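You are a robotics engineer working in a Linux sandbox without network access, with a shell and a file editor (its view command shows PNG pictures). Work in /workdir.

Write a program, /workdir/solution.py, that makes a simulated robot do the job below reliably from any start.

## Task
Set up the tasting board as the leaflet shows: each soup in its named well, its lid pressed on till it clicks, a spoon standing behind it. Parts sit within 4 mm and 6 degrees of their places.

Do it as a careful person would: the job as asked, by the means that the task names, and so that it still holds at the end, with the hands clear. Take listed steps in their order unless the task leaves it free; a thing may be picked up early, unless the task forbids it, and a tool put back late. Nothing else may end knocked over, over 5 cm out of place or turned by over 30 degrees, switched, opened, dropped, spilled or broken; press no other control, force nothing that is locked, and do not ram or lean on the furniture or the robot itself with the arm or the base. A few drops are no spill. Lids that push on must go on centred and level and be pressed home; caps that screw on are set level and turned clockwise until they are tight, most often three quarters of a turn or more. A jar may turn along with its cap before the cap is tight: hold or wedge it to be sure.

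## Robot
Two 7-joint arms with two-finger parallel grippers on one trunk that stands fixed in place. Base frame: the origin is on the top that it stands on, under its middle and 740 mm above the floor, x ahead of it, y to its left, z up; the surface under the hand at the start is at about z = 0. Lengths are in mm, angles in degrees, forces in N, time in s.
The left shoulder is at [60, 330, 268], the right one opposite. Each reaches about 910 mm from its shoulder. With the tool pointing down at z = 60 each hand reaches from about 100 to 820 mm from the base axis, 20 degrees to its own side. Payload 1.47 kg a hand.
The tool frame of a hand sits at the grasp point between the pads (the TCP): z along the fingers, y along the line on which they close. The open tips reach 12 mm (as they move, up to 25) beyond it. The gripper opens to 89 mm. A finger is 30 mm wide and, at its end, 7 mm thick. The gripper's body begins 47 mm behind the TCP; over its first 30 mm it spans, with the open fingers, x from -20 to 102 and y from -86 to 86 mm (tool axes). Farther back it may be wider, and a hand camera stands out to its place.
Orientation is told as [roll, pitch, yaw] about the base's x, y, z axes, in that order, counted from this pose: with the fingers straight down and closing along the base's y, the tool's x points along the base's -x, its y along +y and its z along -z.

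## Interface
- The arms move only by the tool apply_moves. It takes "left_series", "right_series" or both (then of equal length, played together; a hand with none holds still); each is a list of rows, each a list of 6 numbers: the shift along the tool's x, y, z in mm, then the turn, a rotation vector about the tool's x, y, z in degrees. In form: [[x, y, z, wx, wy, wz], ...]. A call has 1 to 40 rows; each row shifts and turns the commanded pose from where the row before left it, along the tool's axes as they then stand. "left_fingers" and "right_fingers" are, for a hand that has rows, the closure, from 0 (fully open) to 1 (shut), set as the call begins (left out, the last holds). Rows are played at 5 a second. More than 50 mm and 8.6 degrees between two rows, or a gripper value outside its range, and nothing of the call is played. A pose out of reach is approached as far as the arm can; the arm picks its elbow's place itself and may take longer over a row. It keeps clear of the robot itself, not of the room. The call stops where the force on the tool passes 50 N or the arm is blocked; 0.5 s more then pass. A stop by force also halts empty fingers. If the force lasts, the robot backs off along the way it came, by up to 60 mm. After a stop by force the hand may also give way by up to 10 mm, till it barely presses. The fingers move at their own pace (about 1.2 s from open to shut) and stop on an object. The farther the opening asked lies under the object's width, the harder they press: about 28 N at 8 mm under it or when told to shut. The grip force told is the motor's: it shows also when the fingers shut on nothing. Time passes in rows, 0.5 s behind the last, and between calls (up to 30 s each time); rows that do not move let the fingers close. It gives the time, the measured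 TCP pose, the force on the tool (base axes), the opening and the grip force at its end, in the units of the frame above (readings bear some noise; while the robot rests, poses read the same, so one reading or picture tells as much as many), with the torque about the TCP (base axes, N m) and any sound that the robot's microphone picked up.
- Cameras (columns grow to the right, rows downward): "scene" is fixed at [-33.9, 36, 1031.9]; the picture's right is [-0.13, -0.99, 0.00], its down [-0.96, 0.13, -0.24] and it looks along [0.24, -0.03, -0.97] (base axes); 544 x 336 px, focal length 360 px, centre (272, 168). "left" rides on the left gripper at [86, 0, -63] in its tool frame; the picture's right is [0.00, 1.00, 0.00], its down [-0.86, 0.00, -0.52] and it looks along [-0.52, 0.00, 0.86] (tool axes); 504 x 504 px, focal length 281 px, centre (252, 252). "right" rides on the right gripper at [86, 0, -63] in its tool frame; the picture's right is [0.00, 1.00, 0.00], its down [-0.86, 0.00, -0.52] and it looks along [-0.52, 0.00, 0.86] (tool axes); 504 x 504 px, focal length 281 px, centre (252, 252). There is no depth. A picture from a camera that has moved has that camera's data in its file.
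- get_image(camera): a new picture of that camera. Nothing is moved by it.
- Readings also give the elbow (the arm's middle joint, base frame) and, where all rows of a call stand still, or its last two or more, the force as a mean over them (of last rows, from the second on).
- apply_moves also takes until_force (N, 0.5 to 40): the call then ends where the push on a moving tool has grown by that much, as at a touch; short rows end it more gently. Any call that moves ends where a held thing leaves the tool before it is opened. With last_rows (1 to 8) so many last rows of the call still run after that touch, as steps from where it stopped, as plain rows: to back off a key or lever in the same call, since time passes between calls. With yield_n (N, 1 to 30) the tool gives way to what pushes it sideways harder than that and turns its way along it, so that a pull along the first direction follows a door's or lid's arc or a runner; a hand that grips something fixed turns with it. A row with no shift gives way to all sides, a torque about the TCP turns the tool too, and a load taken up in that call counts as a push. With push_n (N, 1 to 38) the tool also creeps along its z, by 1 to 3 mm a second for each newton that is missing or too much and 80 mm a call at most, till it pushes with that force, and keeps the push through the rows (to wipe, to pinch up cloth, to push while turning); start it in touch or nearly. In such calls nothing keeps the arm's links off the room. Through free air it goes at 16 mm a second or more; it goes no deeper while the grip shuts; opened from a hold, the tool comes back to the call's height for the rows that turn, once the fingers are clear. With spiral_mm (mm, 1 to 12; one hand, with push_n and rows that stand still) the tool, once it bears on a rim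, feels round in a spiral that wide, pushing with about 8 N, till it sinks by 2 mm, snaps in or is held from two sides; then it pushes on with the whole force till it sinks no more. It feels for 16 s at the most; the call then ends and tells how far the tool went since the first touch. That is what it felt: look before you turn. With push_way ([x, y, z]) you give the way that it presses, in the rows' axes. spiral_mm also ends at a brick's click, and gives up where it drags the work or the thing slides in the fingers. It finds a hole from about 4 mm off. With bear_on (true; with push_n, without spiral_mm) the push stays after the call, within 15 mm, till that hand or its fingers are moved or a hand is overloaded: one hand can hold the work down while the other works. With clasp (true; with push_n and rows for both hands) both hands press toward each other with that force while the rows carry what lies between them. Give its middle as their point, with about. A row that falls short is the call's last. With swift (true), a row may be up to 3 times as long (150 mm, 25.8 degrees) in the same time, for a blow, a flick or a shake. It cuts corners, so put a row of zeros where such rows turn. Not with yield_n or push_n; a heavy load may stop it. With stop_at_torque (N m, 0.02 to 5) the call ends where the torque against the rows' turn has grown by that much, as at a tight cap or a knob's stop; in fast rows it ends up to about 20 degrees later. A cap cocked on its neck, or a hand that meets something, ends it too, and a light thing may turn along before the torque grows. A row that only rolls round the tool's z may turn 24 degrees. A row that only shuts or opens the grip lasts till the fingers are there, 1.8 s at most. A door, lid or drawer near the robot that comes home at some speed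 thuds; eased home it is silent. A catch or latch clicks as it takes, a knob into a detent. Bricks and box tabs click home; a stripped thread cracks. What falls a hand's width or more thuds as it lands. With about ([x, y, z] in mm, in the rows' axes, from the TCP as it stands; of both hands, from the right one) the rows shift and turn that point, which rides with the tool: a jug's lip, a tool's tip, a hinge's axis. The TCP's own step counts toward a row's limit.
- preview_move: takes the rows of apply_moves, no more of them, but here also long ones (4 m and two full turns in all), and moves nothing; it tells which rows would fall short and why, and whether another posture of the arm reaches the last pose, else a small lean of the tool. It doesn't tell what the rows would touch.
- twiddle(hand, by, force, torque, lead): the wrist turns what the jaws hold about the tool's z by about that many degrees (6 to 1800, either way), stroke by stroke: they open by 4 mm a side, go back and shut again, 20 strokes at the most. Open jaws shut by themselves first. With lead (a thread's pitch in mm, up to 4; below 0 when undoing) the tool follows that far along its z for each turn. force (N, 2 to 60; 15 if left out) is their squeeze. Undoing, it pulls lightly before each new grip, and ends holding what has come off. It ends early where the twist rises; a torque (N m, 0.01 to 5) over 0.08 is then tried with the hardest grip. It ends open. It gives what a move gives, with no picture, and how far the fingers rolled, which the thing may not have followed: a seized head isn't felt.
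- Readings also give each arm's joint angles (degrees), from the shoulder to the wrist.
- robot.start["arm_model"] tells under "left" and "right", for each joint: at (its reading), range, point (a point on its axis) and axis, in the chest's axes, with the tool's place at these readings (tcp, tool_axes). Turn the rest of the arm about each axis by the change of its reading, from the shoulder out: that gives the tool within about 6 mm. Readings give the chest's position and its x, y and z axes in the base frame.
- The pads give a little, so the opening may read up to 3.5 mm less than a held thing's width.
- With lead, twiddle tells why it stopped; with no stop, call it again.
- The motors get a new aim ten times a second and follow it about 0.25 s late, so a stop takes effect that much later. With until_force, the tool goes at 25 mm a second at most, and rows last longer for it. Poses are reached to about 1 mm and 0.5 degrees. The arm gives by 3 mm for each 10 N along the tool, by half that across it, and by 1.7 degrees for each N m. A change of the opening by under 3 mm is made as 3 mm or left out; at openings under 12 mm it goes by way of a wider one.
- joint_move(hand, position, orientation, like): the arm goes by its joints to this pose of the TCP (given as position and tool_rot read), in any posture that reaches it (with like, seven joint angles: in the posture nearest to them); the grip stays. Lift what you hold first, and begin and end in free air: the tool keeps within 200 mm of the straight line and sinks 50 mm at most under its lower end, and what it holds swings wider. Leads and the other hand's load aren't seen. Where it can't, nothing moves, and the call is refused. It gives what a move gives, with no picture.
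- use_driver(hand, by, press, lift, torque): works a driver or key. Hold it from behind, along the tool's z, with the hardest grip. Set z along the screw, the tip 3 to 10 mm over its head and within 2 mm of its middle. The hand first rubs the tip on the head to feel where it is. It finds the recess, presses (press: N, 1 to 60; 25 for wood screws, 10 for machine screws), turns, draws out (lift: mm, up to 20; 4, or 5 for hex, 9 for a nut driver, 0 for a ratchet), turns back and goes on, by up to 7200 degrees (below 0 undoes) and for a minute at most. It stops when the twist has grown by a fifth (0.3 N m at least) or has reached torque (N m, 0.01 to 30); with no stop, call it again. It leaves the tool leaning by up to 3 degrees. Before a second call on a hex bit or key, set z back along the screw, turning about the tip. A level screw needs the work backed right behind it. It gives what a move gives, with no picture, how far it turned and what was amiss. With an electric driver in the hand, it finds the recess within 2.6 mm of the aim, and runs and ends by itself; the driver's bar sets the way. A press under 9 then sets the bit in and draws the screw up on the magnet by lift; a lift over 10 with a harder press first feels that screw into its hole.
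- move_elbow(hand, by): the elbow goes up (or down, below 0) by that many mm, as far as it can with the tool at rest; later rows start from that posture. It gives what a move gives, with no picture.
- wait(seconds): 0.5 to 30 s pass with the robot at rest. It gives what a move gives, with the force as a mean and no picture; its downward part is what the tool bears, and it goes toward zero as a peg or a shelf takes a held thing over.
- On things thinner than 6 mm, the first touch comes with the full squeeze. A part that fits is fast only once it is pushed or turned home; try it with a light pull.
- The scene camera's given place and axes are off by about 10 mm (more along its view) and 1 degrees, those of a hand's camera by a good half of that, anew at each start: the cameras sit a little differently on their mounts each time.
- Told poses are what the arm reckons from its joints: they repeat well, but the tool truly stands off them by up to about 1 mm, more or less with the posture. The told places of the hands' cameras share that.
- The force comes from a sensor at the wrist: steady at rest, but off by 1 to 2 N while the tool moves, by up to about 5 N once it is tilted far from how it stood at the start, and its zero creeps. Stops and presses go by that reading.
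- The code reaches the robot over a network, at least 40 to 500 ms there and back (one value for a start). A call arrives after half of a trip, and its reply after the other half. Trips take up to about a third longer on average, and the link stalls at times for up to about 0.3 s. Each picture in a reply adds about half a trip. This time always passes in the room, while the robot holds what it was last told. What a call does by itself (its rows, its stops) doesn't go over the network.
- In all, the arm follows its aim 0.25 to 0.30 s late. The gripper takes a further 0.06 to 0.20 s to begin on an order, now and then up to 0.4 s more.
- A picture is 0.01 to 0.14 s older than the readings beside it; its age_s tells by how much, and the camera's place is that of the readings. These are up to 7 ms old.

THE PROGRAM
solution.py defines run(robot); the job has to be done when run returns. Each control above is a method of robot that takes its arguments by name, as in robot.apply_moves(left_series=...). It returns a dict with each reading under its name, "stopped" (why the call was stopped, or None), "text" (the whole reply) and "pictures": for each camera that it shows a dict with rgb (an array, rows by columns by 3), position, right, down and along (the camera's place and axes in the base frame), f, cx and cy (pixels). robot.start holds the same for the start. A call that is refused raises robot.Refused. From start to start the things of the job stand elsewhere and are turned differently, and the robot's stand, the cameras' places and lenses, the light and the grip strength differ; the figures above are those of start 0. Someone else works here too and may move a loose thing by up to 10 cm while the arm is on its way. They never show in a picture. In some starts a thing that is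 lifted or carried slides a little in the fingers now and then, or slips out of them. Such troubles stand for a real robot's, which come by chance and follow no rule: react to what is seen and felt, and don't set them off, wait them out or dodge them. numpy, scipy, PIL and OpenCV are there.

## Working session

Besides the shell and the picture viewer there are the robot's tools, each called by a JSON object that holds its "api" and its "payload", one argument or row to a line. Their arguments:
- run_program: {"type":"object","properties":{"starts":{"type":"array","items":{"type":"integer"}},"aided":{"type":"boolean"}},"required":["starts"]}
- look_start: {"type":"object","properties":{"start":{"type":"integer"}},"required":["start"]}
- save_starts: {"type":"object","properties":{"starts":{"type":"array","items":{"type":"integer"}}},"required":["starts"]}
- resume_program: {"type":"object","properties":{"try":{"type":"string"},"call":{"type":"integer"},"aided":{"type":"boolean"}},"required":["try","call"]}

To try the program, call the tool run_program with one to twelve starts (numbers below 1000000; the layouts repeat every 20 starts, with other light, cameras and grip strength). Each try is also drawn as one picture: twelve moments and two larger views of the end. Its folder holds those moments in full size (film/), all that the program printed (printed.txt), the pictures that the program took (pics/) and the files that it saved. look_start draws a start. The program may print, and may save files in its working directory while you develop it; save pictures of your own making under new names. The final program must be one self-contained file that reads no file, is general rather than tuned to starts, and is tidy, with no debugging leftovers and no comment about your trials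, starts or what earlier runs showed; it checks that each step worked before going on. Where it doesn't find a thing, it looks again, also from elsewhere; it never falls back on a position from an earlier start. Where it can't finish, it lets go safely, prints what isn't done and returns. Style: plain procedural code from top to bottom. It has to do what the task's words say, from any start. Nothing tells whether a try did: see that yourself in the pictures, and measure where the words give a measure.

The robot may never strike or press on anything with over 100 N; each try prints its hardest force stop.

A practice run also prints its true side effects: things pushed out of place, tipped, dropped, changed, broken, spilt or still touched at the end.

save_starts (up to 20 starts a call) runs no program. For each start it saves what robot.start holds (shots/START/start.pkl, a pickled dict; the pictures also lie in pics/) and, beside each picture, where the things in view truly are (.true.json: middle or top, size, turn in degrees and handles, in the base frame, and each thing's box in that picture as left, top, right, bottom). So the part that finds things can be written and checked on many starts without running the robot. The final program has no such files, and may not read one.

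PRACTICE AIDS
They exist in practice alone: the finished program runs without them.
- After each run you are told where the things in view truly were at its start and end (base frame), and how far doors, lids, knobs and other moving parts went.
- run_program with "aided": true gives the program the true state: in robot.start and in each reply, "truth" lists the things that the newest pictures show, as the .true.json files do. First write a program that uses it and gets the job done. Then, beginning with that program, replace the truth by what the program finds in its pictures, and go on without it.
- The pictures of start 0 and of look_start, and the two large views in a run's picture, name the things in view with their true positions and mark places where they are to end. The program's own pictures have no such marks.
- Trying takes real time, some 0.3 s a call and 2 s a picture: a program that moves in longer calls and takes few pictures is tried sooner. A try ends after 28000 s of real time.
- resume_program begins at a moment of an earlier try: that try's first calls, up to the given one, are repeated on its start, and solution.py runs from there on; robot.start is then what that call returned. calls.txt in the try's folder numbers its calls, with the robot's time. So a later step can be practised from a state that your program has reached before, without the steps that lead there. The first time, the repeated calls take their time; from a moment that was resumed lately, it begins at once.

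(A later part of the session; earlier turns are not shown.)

```bash
cd /workdir && cat tmp/trail.py | head -60; cat tmp/chk.sh; head -c 1500 runs/073_start141/calls.txt
```

```text
import sys,glob,json,numpy as np,os
d=sys.argv[1]
times=[float(l.split()[1]) for l in open(d+'/calls.txt') if 'get_image' in l]
fs=sorted(f for f in glob.glob(d+'/pics/*.json') if not os.path.basename(f).startswith('000'))
out=[]
for f,t in zip(fs,times):
    j=json.load(open(f)); r,dn,al=(np.array(j[k]) for k in('right','down','along'))
    X=-0.857*dn-0.515*al; Z=-0.515*dn+0.857*al
    p=np.array(j['position'])-86*X+63*Z
    out.append(f"{os.path.basename(f)[:5]} {t:.0f}s ({p[0]:.0f},{p[1]:.0f},{p[2]:.0f})y{np.degrees(np.arctan2(-r[0],r[1]))%360-180:.0f}")
a,b=(int(x) for x in sys.argv[2:4]) if len(sys.argv)>2 else (0,9999)
print(' | '.join(o for o,t in zip(out,times) if a<=t<=b))
#!/bin/sh
# chk.sh runprefix : recoveries and final spoon stances
for d in /workdir/runs/$1*; do
  echo "-- $(basename $d): $(grep -E '^== (hunt|lift_fallen|put_aside)|STUCK|BOARD|passed its|leant|-> None' $d/log.txt | sed 's/.*passed its.*/FORCE/; s/.*leant on something, up to \([0-9]*\).*/LEANT\1/; s/== //; s/ *# sight \([a-z]*\).*/unseen-\1/; s/ *# BOARD.*/BOARD/' | cut -c1-70 | uniq -c | sed 's/^ *1 //; s/^ *//' | tr '\n' ';' | cut -c1-600)"
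  echo "     stances $(grep -c '# stance' $d/log.txt): $(grep '# stance' $d/log.txt | tail -4 | sed "s/.*\['//; s/'\]//" | tr '\n' ' ')"
done
1 2.7 s joint_move
2 5.4 s apply_moves
3 5.7 s get_image
4 7.8 s joint_move
5 10.1 s apply_moves
6 10.4 s get_image
7 14.2 s apply_moves
8 14.5 s get_image
9 18.4 s apply_moves
10 18.8 s get_image
11 21.5 s apply_moves
12 21.8 s get_image
13 25.5 s apply_moves
14 25.8 s get_image
15 29.8 s joint_move
16 33.6 s apply_moves
17 34.0 s get_image
18 37.2 s apply_moves
19 37.5 s get_image
20 41.4 s apply_moves
21 41.7 s get_image
22 45.6 s apply_moves
23 45.9 s get_image
24 48.7 s apply_moves
25 49.0 s get_image
26 52.3 s apply_moves
27 52.6 s get_image
28 53.6 s preview_move
29 56.3 s apply_moves
30 56.6 s get_image
31 58.7 s apply_moves
32 59.0 s get_image
33 61.5 s apply_moves
34 63.0 s apply_moves
35 65.0 s apply_moves
36 65.5 s preview_move
37 67.4 s apply_moves
38 70.5 s apply_moves
39 70.8 s get_image
40 72.8 s apply_moves
41 74.5 s apply_moves
42 75.9 s apply_moves
43 77.3 s apply_moves
44 79.0 s apply_moves
45 79.3 s get_image
46 80.3 s preview_move
47 83.3 s apply_moves
48 83.7 s get_image
49 85.8 s apply_moves
50 86.1 s get_image
51 88.4 s apply_moves
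52 89.8 s apply_moves
53 91.5 s apply_moves
54 92.3 s preview_move
55 94.1 s apply_moves
56 98.0 s apply_moves
57 98.3 s get_image
58 100.0 s apply_moves
59 101.6 s apply_moves
60 103.1 s apply_moves
61 104.6 s apply_moves
62 106.2 s apply_moves
63 106.6 s get_image
64 107.6 s preview_move
65 114.2 s apply_moves
66 114.6 s get_image
67 116.7 s apply_moves
68 117.0 s get_image
69 119.4 s apply_moves
70 120.8 s apply_moves
71
```

```bash
cd /workdir && grep -v -E '^[0-9]+ [0-9.]+ s (apply_moves|get_image|joint_move|preview_move|wait|move_elbow)$' runs/073_start141/calls.txt | head; python3 tmp/trail.py runs/073_start141
```

```text
004_r 6s (371,50,310)y-180 | 007_r 10s (427,-38,140)y172 | 010_r 14s (391,-71,139)y92 | 012_r 19s (351,-36,140)y12 | 015_r 22s (341,-73,300)y30 | 017_r 26s (381,-212,299)y90 | 021_l 34s (369,50,310)y-177 | 024_l 38s (426,16,140)y-174 | 026_l 42s (389,52,140)y-94 | 029_l 46s (349,21,140)y-13 | 031_l 49s (340,49,300)y-30 | 034_l 53s (379,190,300)y-90 | 037_l 57s (276,67,100)y-90 | 040_l 59s (275,66,80)y-90 | 049_l 71s (418,113,91)y-90 | 056_l 79s (417,112,114)y-90 | 060_l 84s (253,164,100)y-75 | 062_l 86s (252,165,81)y-75 | 071_l 98s (418,34,92)y-75 | 079_l 107s (418,32,114)y-75 | 083_l 115s (534,266,101)y90 | 085_l 117s (533,268,82)y90 | 094_l 132s (417,-46,93)y90 | 101_l 140s (417,-47,114)y90 | 104_l 148s (389,441,100)y-60 | 107_l 150s (388,442,81)y-60 | 117_l 169s (416,-128,91)y-60 | 124_l 177s (418,-129,114)y-60 | 130_r 188s (361,-232,87)y75 | 132_r 190s (360,-233,67)y75 | 140_r 206s (418,111,119)y75 | 147_r 214s (418,113,116)y75 | 161_r 236s (191,-147,89)y90 | 163_r 239s (193,-148,68)y90 | 171_r 254s (420,33,121)y90 | 178_r 261s (418,36,117)y90 | 189_r 277s (388,-366,86)y90 | 191_r 280s (390,-367,66)y90 | 199_r 295s (418,-47,119)y90 | 205_r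 302s (418,-45,118)y90 | 218_r 321s (245,-267,90)y45 | 220_r 323s (246,-269,69)y45 | 227_r 336s (418,-125,121)y75 | 234_r 344s (422,-122,117)y75 | 244_r 357s (485,-247,134)y91 | 246_r 359s (485,-247,114)y91 | 253_r 373s (470,112,120)y89 | 258_r 378s (461,114,96)y89 | 266_r 390s (470,114,138)y89 | 269_r 395s (486,-290,134)y90 | 272_r 397s (486,-290,114)y90 | 279_r 411s (470,33,119)y89 | 283_r 416s (461,34,95)y89 | 292_r 428s (470,34,137)y89 | 295_r 433s (487,-334,133)y91 | 297_r 435s (487,-335,113)y91 | 305_r 449s (468,-49,119)y90 | 309_r 454s (461,-46,95)y90 | 318_r 466s (470,-47,137)y90 | 321_r 470s (488,-380,133)y91 | 323_r 473s (488,-380,113)y91 | 330_r 486s (468,-128,119)y90 | 335_r 491s (462,-126,96)y90 | 343_r 503s (471,-126,137)y90 | 345_r 506s (469,32,150)y90 | 355_r 524s (470,32,151)y90 | 357_r 526s (469,-48,150)y90 | 359_r 528s (469,-128,150)y90 | 361_r 531s (468,-208,150)y90 | 371_r 546s (468,-208,151)y90 | 381_r 562s (468,-208,151)y90 | 383_r 566s (470,32,151)y90 | 393_r 581s (469,32,151)y90 | 402_r 596s (470,31,151)y90 | 404_r 598s (469,-48,151)y90 | 406_r 600s (468,-129,151)y90 | 408_r 603s (468,-208,151)y90 | 411_r 606s (470,32,151)y90 | 413_r 609s (469,-48,151)y90 | 415_r 611s (469,-128,151)y90 | 417_r 613s (468,-209,151)y90 | 421_r 623s (418,-8,290)y167
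```

View /workdir/runs/073_start141/film.png

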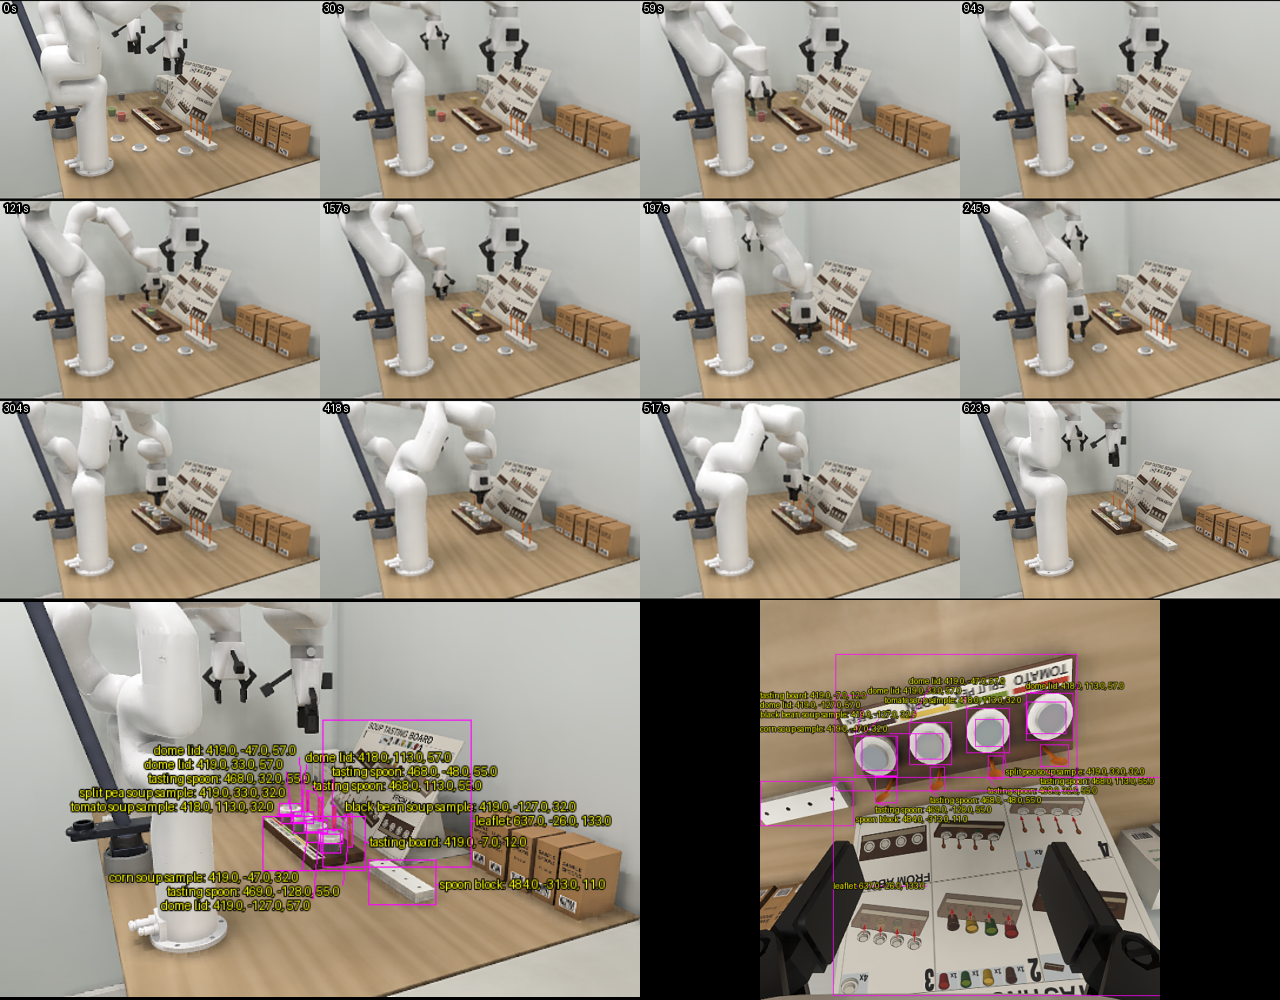

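```bash
cd /workdir && cat solution.py | sed -n 1,420p
```

```text
"""Sets up the soup tasting board: cups into their wells, lids pressed on, spoons stood behind.

Lengths are in mm and angles in degrees, in the base frame. A pose is (x, y, z, pitch, yaw).
For a hand, the pitch leans the tool about the line on which its fingers close, and the yaw
counts on past half a turn, so that it also tells how far the wrist is wound.
"""
from itertools import product

import cv2
import numpy as np
from scipy.ndimage import map_coordinates
from scipy.optimize import least_squares, minimize
from scipy.spatial.transform import Rotation

SIDE = {"left": 1, "right": -1}
OTHER = {"left": "right", "right": "left"}
SHOULDER = {"left": np.array([60.0, 330, 268]), "right": np.array([60.0, -330, 268])}
LEAST_SPAN = {"left": 140, "right": 100}   # a folded arm may swing its elbow out, and on the left is a wall
TOOL_DOWN = np.diag([-1.0, 1.0, -1.0])
FULL_WIDTH = 88.8
EASY, CRAMPED, RISKY, BENT_BACK, BLOCKED = range(5)
SHORTLISTS = ((10, EASY), (80, CRAMPED), (80, BENT_BACK))   # how many of the best ways are tried at each strain

# The board, in its own axes: x away from the label strip, y along the row of wells.
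WELL_YS = (120, 40, -40, -120)
BOARD_TOP, HOLE_X = 22.6, 50.0
TABLE_HALF, TABLE_BACK = 600, 265   # the free top, counted from the board in its middle
BLOCK_YS = (66, 22, -22, -66)
BLOCK_TOP, BLOCK_FLOOR = 22.0, 6.0
BOWL_MIDDLE = 76.0                  # along a spoon from the end of its handle
CARRY_HEIGHT = 32.0                 # of a carried thing's underside over the bare table
SLIDE_ROOM = 24.0                   # and over other things, as it may slide down in the fingers
PATIENCE = 4000                     # s after which nothing more is begun
SOUP_HUES = {"tomato": 15, "corn": 51, "split pea": 75}
DARK_SOUP = "black bean"

# A tint is log(red / green), log(blue / green). Per soup: the way in which the tint of its cup
# differs from that of the wood, and by how much at least.
WOOD_TINT = (0.14, -0.2)
SOUP_TINTS = {"tomato": (1, 0, 0.08), "corn": (0, -1, 0.03), "split pea": (-0.8, -0.6, 0.05), "black bean": (-0.5, 0.87, 0.1)}

# A thing's pose is that of its marked point: a cup's rim, a lid's flange, a spoon's lower end.
# Per kind: that point's height over the thing's underside and its height where the thing belongs,
# how far the TCP stands above it in the grip, the thing's radius, and its width in the grip.
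KINDS = {
    "cup": {"depth": 44.2, "to": 53.2, "above": 1.0, "radius": 26.0, "open": 70, "shut": 46, "width": 50},
    "lid": {"depth": 7.4, "to": 56.6, "above": 25.0, "radius": 28.4, "open": 52, "shut": 28, "width": 37},
    "spoon": {"depth": 0.0, "to": 9.0, "above": 73.0, "radius": 3.0, "open": 30, "shut": 0, "width": 6},
}
# Where along its axis a fallen thing may be gripped, the best place first.
FALLEN_GRIPS = {"cup": (-2,), "lid": (-3.7,), "spoon": (42, 33, 24, 15)}
# How far the hand may lean to set a righted thing down. A lid may drop the last bit.
PUT_PITCHES = {"cup": (-30, 70), "lid": (-60, 70)}

readings = {}   # the robot's latest readings
sounds = []     # what has been heard since the thing in hand was taken to its place
aim = {}        # per hand: the commanded pose and the commanded tool axes
mount = {}      # per hand: how its camera really sits (a shift and a turn in the camera's axes)
white = {}      # per hand: the colour that white has in its camera
world = {}      # what was last seen of the things on the table


def turned(pose):
    return Rotation.from_euler("yz", np.asarray(pose, float)[..., 3:5], degrees=True).as_matrix()


def placed(pose, points):
    """Points given in the axes of a thing at this pose, in the base frame."""
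    return np.asarray(points, float) @ turned(pose).T + pose[:3]


def gap(a, b):
    return float(np.hypot(a[0] - b[0], a[1] - b[1]))


def at_height(pose, z):
    return np.r_[pose[:2], z, pose[3:]]


def raised(pose, by):
    return pose + np.array([0, 0, by, 0, 0])


class Stuck(Exception):
    """A step cannot be done; the text tells why."""


# ---------------------------------------------------------------- moving the arms

def tool_axes(pose):
    return turned(pose) @ TOOL_DOWN


def bearing(hand, pose):
    out = np.asarray(pose)[..., :2] - SHOULDER[hand][:2]
    return np.degrees(np.arctan2(out[..., 1], out[..., 0]))


def winding(hand, pose):
    """How far the last joint is turned, from 0 at one end of its range to 360 at the other."""
    return SIDE[hand] * (np.asarray(pose)[..., 4] - bearing(hand, pose))


def arm_span(hand, poses):
    """About how far the wrist stands from the shoulder at these poses."""
    along = tool_axes(poses)[..., 2]
    flange = poses[..., :3] - 247 * along - SHOULDER[hand]
    depth = (flange * along).sum(axis=-1)
    return np.hypot(depth, np.sqrt((flange ** 2).sum(axis=-1) - depth ** 2) - 76)


def within_reach(hand, poses):
    """Whether the arm takes these poses neither stretched, folded nor wound to its end."""
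    flange, span = poses[..., :3] - 247 * tool_axes(poses)[..., 2], arm_span(hand, poses)
    own, other = (np.linalg.norm((flange - SHOULDER[arm])[..., :2], axis=-1) for arm in (hand, OTHER[hand]))
    clear = (other > 230) & ((own > 205) | (flange[..., 2] > 230))
    return clear & (span > LEAST_SPAN[hand]) & (span < 630) & (np.abs(winding(hand, poses) - 180) < 148)


def measured(hand):
    """The hand's pose as it reads, with the yaw wound as it was commanded, and its axes."""
    place, turn = np.array(readings[hand + "_position"]), readings[hand + "_tool_rot"]
    axes = Rotation.from_euler("xyz", turn, degrees=True).as_matrix()
    wound = aim[hand][0][4] if hand in aim else bearing(hand, place) + SIDE[hand] * (readings[hand + "_joint angles"][6] + 180)
    yaw = np.degrees(np.arctan2(-axes[0, 1], axes[1, 1]))
    pitch = np.degrees(np.arctan2(-axes[2, 0], axes[2, 2]))
    return np.r_[place, pitch, yaw + 360 * round((wound - yaw) / 360)], axes @ TOOL_DOWN


def steps_along(start, waypoints, step, turn=7.5):
    """Poses from start through the waypoints, a row apart, easing in and out of each long leg."""
    poses = []
    for end in np.array(waypoints, float):
        span = max(np.linalg.norm(end[:3] - start[:3]) / step, np.hypot(*(end[3:] - start[3:])) / turn)
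        pace = np.ones(max(int(np.ceil(span)), 1))
        if span > 1.5 and 8 < step <= 50:
            pace = np.r_[0.4, pace, 0.4]
        poses += [start + (end - start) * part for part in np.cumsum(pace) / pace.sum()]
        start = end
    return np.array(poses)


def rows_for(hand, poses):
    place, axes = aim[hand][0][:3], aim[hand][1]
    rows = []
    for pose in poses:
        new_axes = tool_axes(pose)
        turn = Rotation.from_matrix(axes.T @ new_axes).as_rotvec(degrees=True)
        rows.append(np.r_[axes.T @ (pose[:3] - place), turn].tolist())
        place, axes = pose[:3], new_axes
    return {hand + "_series": rows}


def arm_frames(hand, joints):
    """A point on each joint's axis, those axes, and the tool's place and axes, at these angles."""
    model, points, axes = readings["arm_model"][hand], [], []
    steps = Rotation.from_rotvec(model["axis"] * (joints - model["at"])[:, None], degrees=True).as_matrix()
    turn, shift = np.eye(3), np.array(readings["chest position"])
    for point, axis, step in zip(np.array(model["point"]), np.array(model["axis"]), steps):
        points.append(turn @ point + shift)
        axes.append(turn @ axis)
        turn, shift = turn @ step, shift + turn @ (point - step @ point)
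    return np.array(points), np.array(axes), turn @ model["tcp"] + shift, turn @ np.transpose(model["tool_axes"])


def strain(hand, waypoints):
    """Follows the arm through the waypoints as it goes with the least motion of its joints. Gives
    BLOCKED if it might meet the side wall or the table, BENT_BACK if the wrist would bend the wrong
    way, CRAMPED if the elbow would swing far, the shoulder spin or a joint near its end. An arm that
    would meet the trunk or a joint's end swings its elbow out instead. For the left one that is to
    the wall, so for it to be cramped is RISKY."""
    joints, worst = np.array(readings[hand + "_joint angles"], float), EASY
    ends = np.maximum(np.abs(joints) + 0.5, [165, 180, 165, 177, 165, 180, 180])
    floor = min(arm_frames(hand, joints)[0][4, 2] - 1, 80)
    for pose in steps_along(aim[hand][0], waypoints, 25):
        points, axes, place, tool = arm_frames(hand, joints)
        forearm = points[4] + axes[4] * (axes[4] @ (points[3] - points[4]))
        leftmost = max(points[3, 1] + 90 * abs(axes[3, 1]), forearm[1] + 40, points[4:, 1].max() + 20)
        x, y, z = np.abs(np.linspace(points[3], points[4], 12)).T
        at_trunk = ((x < 45) & (y < 90) & (z < 330) | (np.hypot(x, z - SHOULDER[hand][2]) < 45) & (y < 330)).any()
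        swings_out = hand == "left" and (at_trunk or (np.abs(joints) > ends).any())
        if leftmost > world["middle"][1] + TABLE_HALF - 70 or swings_out or points[4, 2] < floor:
            return BLOCKED
        error = np.r_[pose[:3] - place, 300 * Rotation.from_matrix(tool_axes(pose) @ tool.T).as_rotvec()]
        step = np.degrees(np.linalg.lstsq(np.vstack([np.cross(axes, place - points).T, 300 * axes.T]), error, rcond=1e-3)[0])
        cramped = abs(axes[3, 2]) > 0.72 or abs(step[0]) > 15 or joints[3] > 174 or np.abs(joints[[0, 2, 4]]).max() > 150
        worst = max(worst, (RISKY if hand == "left" else CRAMPED) * cramped, BENT_BACK * (joints[5] < 0))
        joints += step
    return worst


def can_follow(robot, hand, waypoints, allowed=BENT_BACK):
    """Whether the arm would get through the waypoints with no more than that strain."""
    if strain(hand, waypoints) > allowed:
        return False
    try:
        reply = robot.preview_move(**rows_for(hand, steps_along(aim[hand][0], waypoints, 300, 45)))
    except robot.Refused:
        return False
    return "fall short" not in reply["text"]


def move(robot, hand, waypoints, step=45, width=None, rest=0, retreat=True, **options):
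    """Moves through the waypoints; returns why the arm stopped early, or None. An arm that has
    run into something goes back a little along its way and lifts its elbow."""
    poses = steps_along(aim[hand][0], waypoints, step)
    poses = np.vstack([poses] + [poses[-1:]] * rest)
    if width is not None:
        options[hand + "_fingers"] = float(np.clip(1 - width / FULL_WIDTH, 0, 1))
    for first in range(0, len(poses), 40):
        part = poses[first:first + 40]
        reply = robot.apply_moves(**rows_for(hand, part), **options)
        readings.update(reply)
        sounds.extend(line for line in reply["text"].splitlines() if line.startswith("heard"))
        stopped = reply["stopped"] or ("out of reach" if "out of reach" in reply["text"] else None)
        if not stopped:
            aim[hand] = part[-1], tool_axes(part[-1])
            continue
        reached = np.argmin(np.linalg.norm(part[:, :3] - readings[hand + "_position"], axis=1))
        back = np.vstack([aim[hand][0], part[:reached]])[:-5:-1]
        nearest = at_height(part[reached], readings[hand + "_position"][2])
        aim[hand] = nearest, tool_axes(nearest)
        if "row's line" not in stopped:
            aim[hand] = measured(hand)
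        if retreat and ("leant on" in reply["text"] or "something outside" in stopped):
            move(robot, hand, back, retreat=False)
            readings.update(robot.move_elbow(hand=hand, by=150))
        return stopped
    return None


def set_fingers(robot, hand, width):
    move(robot, hand, [aim[hand][0]], width=width)
    return readings[hand + "_gripper_width"]


def rise(robot, hand, z, step=30):
    """Goes straight up to that height, if the hand is lower."""
    top = at_height(aim[hand][0], z)
    for _ in range(3):
        if aim[hand][0][2] < z - 0.5:
            move(robot, hand, [top], step)


def lower(robot, hand, pose, force, step=4):
    """Goes gently down to a pose, taking out what the arm lags sideways; tells of a touch."""
    for left, pace in ((10, 5), (0, step)):
        if aim[hand][0][2] > pose[2] + left + 0.5:
            lag = np.clip(aim[hand][0][:2] - measured(hand)[0][:2], -1.5, 1.5)
            if move(robot, hand, [pose + np.r_[lag, left, 0, 0]], pace, until_force=force):
                return True
    return False


def way_between(start, pose, height):
    """Waypoints from start to a pose, at that height or above, over the open middle of the table.
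    A hand that leans far goes upright on the way, if the arm would else fold as it turns."""
    first, last = (at_height(place, max(place[2], height)) for place in (start, pose))
    way = [first, last, pose]
    if gap(first, last) > 90 or abs(first[4] - last[4]) > 20:
        over = np.array([np.r_[np.clip(place[0], 270, world["middle"][0] + 55), place[1:]] for place in (first, last)])
        if any(arm_span(hand, np.linspace(*over, 12)).min() < LEAST_SPAN[hand] for hand in SIDE):
            over[np.abs(over[:, 3]) > 35, 3] = 0
        way[1:1] = over
    return [place for place, before in zip(way, [start] + way) if np.abs(place - before).max() > 0.01] or [pose]


def travel(robot, hand, pose, height, step=45, width=None):
    """Takes an empty hand to a pose by way of that height; returns why it didn't get there, or None."""
    park(robot, OTHER[hand])
    if strain(hand, way_between(aim[hand][0], pose, height)) > RISKY:
        park(robot, hand)
    way = way_between(aim[hand][0], pose, height)
    return "no room for the elbow" if strain(hand, way) == BLOCKED else move(robot, hand, way, step, width)


def park(robot, hand):
    """Takes the hand aside and sets the elbow up; the left one leans away from the wall."""
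    side, here = SIDE[hand], aim[hand][0]
    pose = np.array([350, side * max(side * world["middle"][1] + 400, 340), 330, 0, side * 90.0])
    lean = 25 * (hand == "left")
    joints = [-side * bearing(hand, pose) - lean, -35, 0.7 * lean, 130, 0.4 * lean, 85, winding(hand, pose) - 180]
    if np.abs(here - pose).max() < 10 and abs(readings[hand + "_joint angles"][0] - joints[0]) < 25:
        return
    clear = np.r_[np.clip(here[0], 270, world["middle"][0] + 55), here[1], max(here[2], 260), here[3:]]
    if np.abs(clear - here).max() > 1:
        move(robot, hand, [at_height(here, max(here[2], 190)), clear])
    try:
        readings.update(robot.joint_move(hand=hand, position=pose[:3].tolist(), orientation=[0.0, 0.0, pose[4]], like=joints))
        aim[hand] = pose, tool_axes(pose)
        if readings["stopped"]:
            aim[hand] = measured(hand)
    except robot.Refused:
        move(robot, hand, [pose])


# ---------------------------------------------------------------- outlines of the things
# An outline is a list of edge points (x, y, z), each with the level direction (dx, dy) in
# which the picture gets brighter there.

def circle(radius, count, brighter, x=0, y=0, z=0):
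    """A round edge; brighter is 1 where the outside is the brighter side, else -1."""
    angles = np.arange(count) * 2 * np.pi / count
    return [(x + radius * c, y + radius * s, z, brighter * c, brighter * s)
            for c, s in zip(np.cos(angles), np.sin(angles))]


def bead(radius, brighter):
    """An edge of a cup's rolled rim as it shows from the side of -x, but for where the pads touch."""
    return [(x, y, -0.95 * brighter * x / radius, dx, dy)
            for x, y, _, dx, dy in circle(radius, 32, brighter) if abs(y) < 0.95 * radius]


def oblong(x0, x1, half, pitch, z=0):
    """The edge of a bright oblong."""
    along, across = np.arange(-half + 5, half - 4, pitch), np.arange(x0 + 4, x1 - 3, pitch / 3)
    return ([(x, y, z, way, 0) for x, way in ((x0, 1), (x1, -1)) for y in along]
            + [(x, way * half, z, 0, -way) for way in (1, -1) for x in across])


def loop(wide, long, z, across=0, count=20):
    """Points round an oval and a step ahead of each; it lies level, or upright if across is 2."""
    angles = np.arange(count)[:, None] * 2 * np.pi / count + [0, 0.1]
    points = np.zeros((count, 2, 3)) + [0, 0, z]
    points[..., 1] += wide * np.sin(angles)
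    points[..., across] += long * np.cos(angles)
    return points


def handle(length, pitch):
    """The end of a spoon's handle and that much of its sides."""
    return ([point for point in circle(3, 20, -1) if point[0] < 0]
            + [(x, 3 * way, 0, 0, -way) for way in (1, -1) for x in np.arange(0, length, pitch)])


STRIP_EDGE = oblong(-58, -30, 160.2, 10, z=0.4)
HOLE_EDGES = [point for y in WELL_YS for point in circle(3.6, 10, 1, x=HOLE_X, y=y)]
WELL_EDGES = [point for y in WELL_YS for point in circle(20.7, 20, 1, y=y)]

# Each outline comes with the layer of the picture in which it shows best.
OUTLINES = {name: (layer, np.array(points, float)) for name, layer, points in (
    ("board", "grey", STRIP_EDGE + HOLE_EDGES),
    ("bare board", "grey", STRIP_EDGE + HOLE_EDGES + WELL_EDGES),
    ("well", "grey", circle(20.7, 32, 1)),
    ("hole", "grey", circle(3.6, 20, 1)),
    ("cup", "blue", circle(25.7, 32, -1) + circle(23.8, 32, 1)),
    ("far cup", "blue", circle(26.6, 24, -1) + circle(22.6, 24, 1)),
    ("held cup", "blue", bead(25.3, -1) + bead(23.8, 1) + [point for point in circle(18.5, 36, -1, z=-43.1) if point[0] < -4]),
    ("lid", "blue", circle(28.4, 48, -1)),
    ("held lid", "blue", circle(18.2, 32, -1, z=10.6) + [point for point in circle(28.4, 48, -1, z=-7.4) if point[0] < -8]),
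    ("block", "blue", oblong(-22, 22, 85, 8)),
    ("leaflet", "blue", [(0, y, 0, 1, 0) for y in range(-200, 201, 20)] + 3 * [(8, 214, 0, 0, -1), (8, -214, 0, 0, 1)]),
    ("tip", "warm", handle(7, 1.5)),
)}
SPOON_PARTS = np.array([np.vstack([loop(9.4, 16.3, BOWL_MIDDLE, 2) - [1.6, 0, 0], loop(6, 8.4, BOWL_MIDDLE, 2) + [1.3, 0, 0]]),
                        np.vstack([loop(2.8, 2.8, 14), loop(2.8, 2.8, 60)])])[:, :, 0]
NEARBY = [(x, y, 0) for x in (0, -4, 4) for y in (0, -4, 4)]


def hand_boxes(width):
    """The fingers, their links, the body and the camera as boxes (low, high) in tool axes."""
    half, tip = width / 2, 25 - 13 * (width / FULL_WIDTH) ** 3
    boxes = []
    for way in (1, -1):
        boxes += [np.sort([[-15, way * half, tip - 40], [15, way * (half + 12), tip]], axis=0),
                  np.sort([[-18, way * (half + 4), -47], [18, way * (half + 36), tip - 36]], axis=0)]
    return np.array(boxes + [[[-40, -half - 42, -260], [40, half + 42, -47]], [[0, -40, -110], [102, 40, -47]]])


# ---------------------------------------------------------------- seeing

def make_view(hand, picture):
    """A picture with its camera, and with a mask of what the fingers leave free."""
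    left, _, right = np.linalg.svd(np.array([picture["right"], picture["down"], picture["along"]], float).T)
    view = {"hand": hand, "told place": np.array(picture["position"], float), "told axes": left @ right,
            "f": picture["f"], "centre": np.array([picture["cx"], picture["cy"]]) - 0.5,
            "rgb": picture["rgb"].astype(np.float32)}
    view["blue"] = cv2.GaussianBlur(view["rgb"][..., 2], (0, 0), 0.6)
    view["grey"] = cv2.GaussianBlur(view["rgb"].mean(axis=2), (0, 0), 0.6)
    balanced = cv2.GaussianBlur(view["rgb"], (0, 0), 0.6) * np.float32(255 / white[hand])
    hue = cv2.cvtColor(balanced, cv2.COLOR_RGB2HSV)[..., 0]
    warmth = balanced[..., 0] - 1.7 * balanced[..., 2]
    view["warm"] = np.clip(warmth, 0, 40)
    view["orange"] = np.clip(warmth, 0, 80) * np.clip((14 - np.abs(hue - 25)) / 4, 0, 1)
    view["free"] = np.zeros(view["grey"].shape, np.float32)
    view["free"][4:-4, 4:-4] = 1
    pose, axes = measured(hand)
    for box in hand_boxes(readings[hand + "_gripper_width"])[:4]:
        hide(view, np.array(list(product(*box.T))) @ axes.T + pose[:3])
    return view


def hide(view, points):
    """Masks the part of the picture that a body with these corners covers."""
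    cv2.fillConvexPoly(view["free"], cv2.convexHull(np.clip(project(view, points), -5000, 5000).astype(np.int32)), 0)


def look(robot, hand):
    return make_view(hand, robot.get_image(camera=hand)["pictures"][hand])


def camera(view, fix=None):
    fix = mount[view["hand"]] if fix is None else fix
    axes = view["told axes"]
    return view["told place"] + axes @ fix[:3], axes @ Rotation.from_rotvec(fix[3:], degrees=True).as_matrix()


def project(view, points, fix=None):
    place, axes = camera(view, fix)
    local = (points - place) @ axes
    return view["centre"] + view["f"] * local[..., :2] / np.maximum(local[..., 2:], 1.0)


def values_at(image, pixels, order=1):
    return map_coordinates(image, [pixels[..., 1], pixels[..., 0]], order=order, prefilter=False)


def search(view, name, around, reach, yaws=(0,), cell=2.0, step=2.0, least=0.5):
    """Poses within reach of a point where the picture fits an outline, the best first."""
    layer, outline = OUTLINES[name]
```

```bash
cd /workdir && for s in 142 150; do echo "=== $s"; python3 tmp/trail.py runs/073_start$s; done
```

```text
=== 142
003_r 5s (370,51,310)y-180 | 007_r 9s (388,24,140)y180 | 010_r 13s (352,-15,140)y100 | 012_r 17s (300,10,141)y20 | 015_r 20s (340,-17,301)y30 | 017_r 24s (380,-157,300)y90 | 021_l 32s (370,50,309)y-177 | 024_l 35s (392,67,139)y-172 | 026_l 40s (346,91,139)y-93 | 029_l 44s (300,68,139)y-13 | 032_l 47s (340,102,300)y-30 | 034_l 50s (380,242,299)y-90 | 038_l 54s (379,257,100)y-75 | 040_l 56s (380,257,80)y-75 | 049_l 66s (367,159,92)y-75 | 056_l 74s (368,161,113)y-75 | 060_l 78s (151,215,101)y-90 | 062_l 80s (149,216,81)y-90 | 071_l 94s (368,79,93)y-90 | 079_l 102s (369,82,113)y-90 | 083_l 108s (189,359,101)y15 | 085_l 110s (191,361,82)y15 | 098_l 130s (369,40,221)y82 | 100_l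 134s (369,41,221)y2 | 103_l 138s (369,41,221)y-83 | 105_l 142s (369,1,181)y-172 | 108_l 146s (369,1,181)y-87 | 110_l 150s (369,1,181)y-2 | 112_l 154s (369,1,181)y78 | 116_l 163s (230,276,181)y108 | 118_l 167s (231,277,180)y28 | 123_l 176s (231,276,180)y-57 | 125_l 180s (230,276,180)y-142 | 130_l 194s (230,319,136)y-44 | 133_l 198s (230,319,135)y41 | 135_l 203s (229,319,136)y121 | 142_l 219s (184,317,102)y0 | 144_l 221s (184,317,81)y0 | 153_l 237s (369,-0,92)y-75 | 159_l 245s (369,-2,114)y-75 | 162_l 249s (256,240,101)y-75 | 165_l 251s (258,241,81)y-75 | 173_l 266s (370,-78,92)y-75 | 179_l 274s (369,-79,114)y-75 | 185_r 284s (198,-112,87)y105 | 187_r 287s (196,-110,67)y105 | 195_r 301s (365,162,120)y105 | 201_r 308s (366,163,117)y105 | 212_r 325s (369,-340,87)y90 | 214_r 327s (369,-340,67)y90 | 222_r 342s (368,82,119)y90 | 229_r 350s (369,84,118)y90 | 240_r 365s (355,-209,89)y150 | 242_r 368s (355,-209,69)y150 | 249_r 381s (369,2,121)y105 | 256_r 388s (367,4,117)y105 | 266_r 404s (262,-262,89)y45 | 268_r 406s (263,-261,69)y45 | 276_r 418s (371,-76,121)y75 | 282_r 425s (369,-74,117)y75 | 292_r 438s (451,-207,134)y112 | 294_r 440s (451,-207,114)y112 | 302_r 454s (418,163,121)y90 | 306_r 459s (409,164,97)y90 | 314_r 470s (418,164,138)y90 | 317_r 475s (468,-247,134)y113 | 319_r 476s (468,-247,114)y113 | 327_r 491s (418,83,121)y91 | 331_r 496s (409,84,96)y91 | 340_r 507s (418,83,138)y91 | 343_r 511s (485,-288,134)y113 | 345_r 513s (485,-288,114)y113 | 352_r 527s (419,3,121)y91 | 359_r 537s (368,43,220)y175 | 361_r 539s (408,4,180)y169 | 363_r 543s (408,4,180)y84 | 365_r 547s (408,4,180)y-1 | 367_r 551s (408,4,179)y-81 | 369_r 558s (441,-3,135)y-84 | 372_r 562s (441,-3,135)y-5 | 374_r 566s (441,-3,135)y80 | 376_r 571s (441,-2,135)y165 | 400_r 614s (367,43,221)y-75 | 404_l 624s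 (345,340,181)y-123 | 406_l 628s (345,341,180)y-38 | 409_l 632s (345,341,181)y47 | 411_l 635s (345,341,181)y127 | 413_l 642s (344,352,136)y130 | 415_l 646s (344,352,136)y50 | 417_l 650s (344,353,136)y-35 | 419_l 654s (344,353,135)y-120 | 436_l 688s (414,-25,103)y-100 | 440_l 693s (405,-23,78)y-100 | 449_l 711s (368,40,220)y-168 | 451_l 716s (369,39,220)y-83 | 453_l 720s (369,40,220)y2 | 455_l 724s (369,40,221)y82 | 457_l 726s (419,0,181)y82 | 459_l 730s (419,-0,181)y2 | 461_l 734s (419,-0,181)y-83 | 463_l 738s (419,-0,180)y-168 | 466_l 746s (254,-87,135)y170 | 468_l 750s (254,-87,135)y-105 | 470_l 755s (254,-87,135)y-20 | 472_l 759s (254,-87,135)y60 | 503_r 814s (370,44,222)y-75 | 505_r 818s (345,-337,181)y-127 | 507_r 822s (345,-337,180)y-47 | 509_r 826s (345,-337,181)y38 | 512_r 830s (344,-337,181)y123 | 514_r 836s (346,-332,136)y124 | 516_r 840s (346,-331,136)y39 | 518_r 844s (346,-332,136)y-46 | 520_r 848s (346,-331,136)y-125 | 538_l 885s (431,-18,105)y-60 | 542_l 889s (422,-19,82)y-60 | 550_l 900s (431,-19,124)y-60 | 555_r 909s (503,-329,135)y113 | 557_r 911s (502,-329,115)y113 | 565_r 924s (420,-77,121)y90 | 569_r 929s (409,-75,97)y90 | 577_r 940s (418,-75,139)y90 | 579_r 942s (420,83,150)y90 | 581_r 945s (420,3,150)y90 | 583_r 947s (420,-77,150)y90 | 593_r 966s (420,-77,150)y90 | 595_r 969s (420,-157,150)y90 | 605_r 985s (421,-156,150)y90 | 614_r 999s (420,-156,150)y90 | 624_r 1015s (420,-157,150)y90 | 626_r 1018s (420,83,151)y90 | 628_r 1020s (420,3,151)y90 | 630_r 1023s (420,-76,150)y90 | 632_r 1025s (420,-157,150)y90 | 637_r 1033s (368,42,290)y175
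=== 150
005_r 7s (369,50,310)y-180 | 008_r 10s (385,-34,140)y175 | 011_r 14s (339,-70,140)y96 | 013_r 18s (298,-41,140)y16 | 016_r 20s (340,-73,300)y30 | 018_r 24s (379,-213,299)y90 | 021_r 27s (349,-352,300)y40 | 023_r 31s (413,-293,280)y130 | 027_l 38s (371,49,310)y-177 | 030_l 41s (377,7,140)y-178 | 032_l 45s (339,47,140)y-99 | 035_l 48s (301,23,139)y-17 | 037_l 51s (341,49,299)y-30 | 040_l 54s (381,188,300)y-90 | 044_l 60s (162,59,100)y0 | 046_l 61s (163,59,81)y0 | 059_l 77s (369,-8,221)y77 | 061_l 79s (370,112,181)y90 | 064_l 82s (370,111,180)y10 | 066_l 86s (369,111,180)y-75 | 069_l 89s (369,112,180)y-160 | 072_l 97s (230,94,180)y-179 | 074_l 101s (230,94,180)y-94 | 077_l 105s (230,94,181)y-9 | 079_l 109s (230,95,180)y71 | 082_l 115s (230,80,135)y69 | 084_l 119s (231,80,135)y-11 | 087_l 123s (230,80,135)y-96 | 089_l 127s (230,80,135)y179 | 092_l 131s (231,189,180)y-165 | 094_l 135s (230,188,180)y-80 | 097_l 139s (231,189,180)y5 | 099_l 143s (230,189,180)y85 | 102_l 150s (230,83,136)y70 | 104_l 154s (230,83,135)y-10 | 106_l 158s (230,83,136)y-95 | 109_l 162s (231,84,135)y180 | 111_l 166s (230,-11,181)y171 | 114_l 170s (230,-11,180)y-104 | 116_l 174s (230,-12,181)y-18 | 118_l 178s (231,-11,181)y62 | 121_l 184s (230,73,136)y68 | 123_l 188s (230,73,136)y-11 | 125_l 192s (230,73,136)y-96 | 128_l 196s (231,73,136)y179 | 130_l 201s (434,189,181)y-146 | 132_l 205s (435,188,180)y-61 | 135_l 209s (434,189,181)y24 | 137_l 212s (434,189,181)y104 | 140_l 220s (434,-12,181)y82 | 142_l 224s (434,-11,181)y3 | 144_l 228s (434,-11,181)y-82 | 147_l 232s (434,-11,181)y-167 | 152_l 245s (230,389,180)y-106 | 154_l 249s (231,389,181)y-21 | 156_l 253s (231,389,181)y64 | 158_l 257s (231,388,181)y144 | 161_l 266s (434,389,181)y134 | 163_l 270s (434,389,180)y54 | 165_l 274s (433,389,180)y-31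 | 167_l 278s (433,389,180)y-116 | 172_r 289s (433,-212,181)y143 | 174_r 293s (433,-213,181)y58 | 176_r 297s (433,-212,180)y-27 | 179_r 301s (432,-212,180)y-107 | 181_r 309s (229,-413,179)y-150 | 183_r 313s (230,-413,180)y-70 | 186_r 317s (230,-413,179)y15 | 188_r 321s (230,-412,180)y100 | 190_r 328s (434,-413,181)y113 | 192_r 332s (433,-412,181)y28 | 195_r 336s (434,-412,181)y-57 | 197_r 340s (433,-412,180)y-137 | 218_r 392s (367,-10,220)y-79 | 223_l 402s (443,289,179)y-131 | 225_l 406s (443,288,180)y-46 | 227_l 410s (443,288,181)y39 | 229_l 414s (443,288,181)y119 | 231_l 420s (443,290,135)y119 | 234_l 424s (443,290,135)y39 | 236_l 428s (443,290,135)y-46 | 238_l 432s (443,290,135)y-131 | 257_r 464s (367,-9,220)y171 | 261_l 471s (427,246,181)y-138 | 264_l 474s (428,247,180)y-53 | 266_l 478s (428,247,181)y32 | 268_l 481s (428,247,181)y112 | 270_l 488s (399,299,136)y119 | 272_l 491s (399,299,136)y40 | 274_l 494s (399,299,136)y-45 | 277_l 498s (398,299,135)y-130 | 296_l 536s (368,-8,220)y-173 | 298_l 539s (444,289,181)y-131 | 300_l 543s (444,288,180)y-47 | 302_l 547s (444,289,181)y39 | 304_l 551s (444,288,181)y119 | 307_l 557s (443,280,135)y118 | 309_l 561s (443,279,135)y37 | 311_l 565s (443,280,135)y-48 | 313_l 569s (443,280,135)y-133 | 330_l 604s (368,-7,220)y-173 | 332_l 606s (230,-32,180)y170 | 334_l 610s (230,-32,180)y-105 | 336_l 614s (230,-31,181)y-20 | 338_l 618s (230,-31,181)y60 | 341_l 624s (230,-41,136)y60 | 343_l 628s (229,-42,135)y-20 | 345_l 631s (229,-42,135)y-106 | 347_l 636s (230,-42,136)y170 | 350_l 646s (167,-41,103)y-0 | 352_l 648s (167,-41,82)y-0 | 360_l 660s (369,112,92)y-0 | 366_l 666s (369,112,115)y0 | 369_l 671s (365,377,100)y-75 | 371_l 672s (366,377,81)y-75 | 378_l 686s (369,32,93)y-75 | 384_l 693s (369,32,112)y-75 | 393_r 706s (126,207,102)y-60 |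 395_r 709s (127,206,82)y-60 | 402_r 722s (366,-49,92)y-60 | 408_r 729s (367,-50,113)y-60 | 414_l 740s (224,298,100)y-15 | 416_l 742s (225,298,81)y-15 | 423_l 758s (369,-129,92)y-75 | 429_l 764s (369,-128,113)y-75 | 434_r 773s (301,-375,87)y75 | 437_r 775s (302,-375,68)y75 | 444_r 791s (368,111,120)y75 | 450_r 797s (368,110,118)y75 | 461_r 813s (388,-260,88)y60 | 463_r 815s (388,-261,67)y60 | 471_r 827s (367,31,119)y75 | 478_r 835s (367,31,132)y75 | 484_r 842s (368,32,119)y75 | 498_r 861s (238,-240,89)y45 | 500_r 863s (238,-239,70)y45 | 507_r 875s (368,-47,122)y75 | 513_r 881s (368,-46,118)y75 | 524_r 899s (171,-331,91)y-0 | 526_r 901s (171,-331,71)y-0 | 535_r 914s (171,-329,90)y15 | 537_r 916s (172,-329,71)y15 | 544_r 928s (368,-125,122)y75 | 550_r 935s (368,-123,119)y75 | 560_r 952s (511,-365,134)y-80 | 562_r 954s (512,-365,113)y-80 | 570_r 969s (417,111,119)y-90 | 574_r 973s (408,111,95)y-90 | 582_r 983s (417,112,137)y-90 | 585_r 991s (505,-322,136)y100 | 587_r 992s (505,-322,116)y100 | 594_r 1006s (417,30,123)y90 | 599_r 1010s (408,30,99)y90 | 607_r 1020s (417,31,141)y90 | 612_r 1030s (497,-279,134)y100 | 614_r 1032s (497,-279,114)y100 | 621_r 1043s (417,-49,120)y90 | 625_r 1047s (408,-48,96)y90 | 633_r 1057s (417,-48,138)y90 | 636_r 1060s (491,-235,135)y100 | 638_r 1062s (490,-234,114)y100 | 646_r 1071s (416,-128,120)y90 | 650_r 1075s (408,-129,96)y90 | 658_r 1084s (418,-128,138)y90 | 660_r 1087s (417,31,150)y90 | 669_r 1103s (417,31,151)y90 | 671_r 1105s (417,-49,151)y90 | 681_r 1120s (418,-50,151)y90 | 683_r 1122s (417,-130,151)y90 | 692_r 1138s (417,-129,151)y90 | 694_r 1140s (416,-209,151)y90 | 703_r 1156s (416,-210,151)y90 | 705_r 1158s (418,31,151)y90 | 707_r 1160s (417,-50,151)y90 | 709_r 1162s (417,-130,151)y90 | 711_r 1164s (416,-210,151)y90 | 715_r 1172s (368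,-10,289)y171
```

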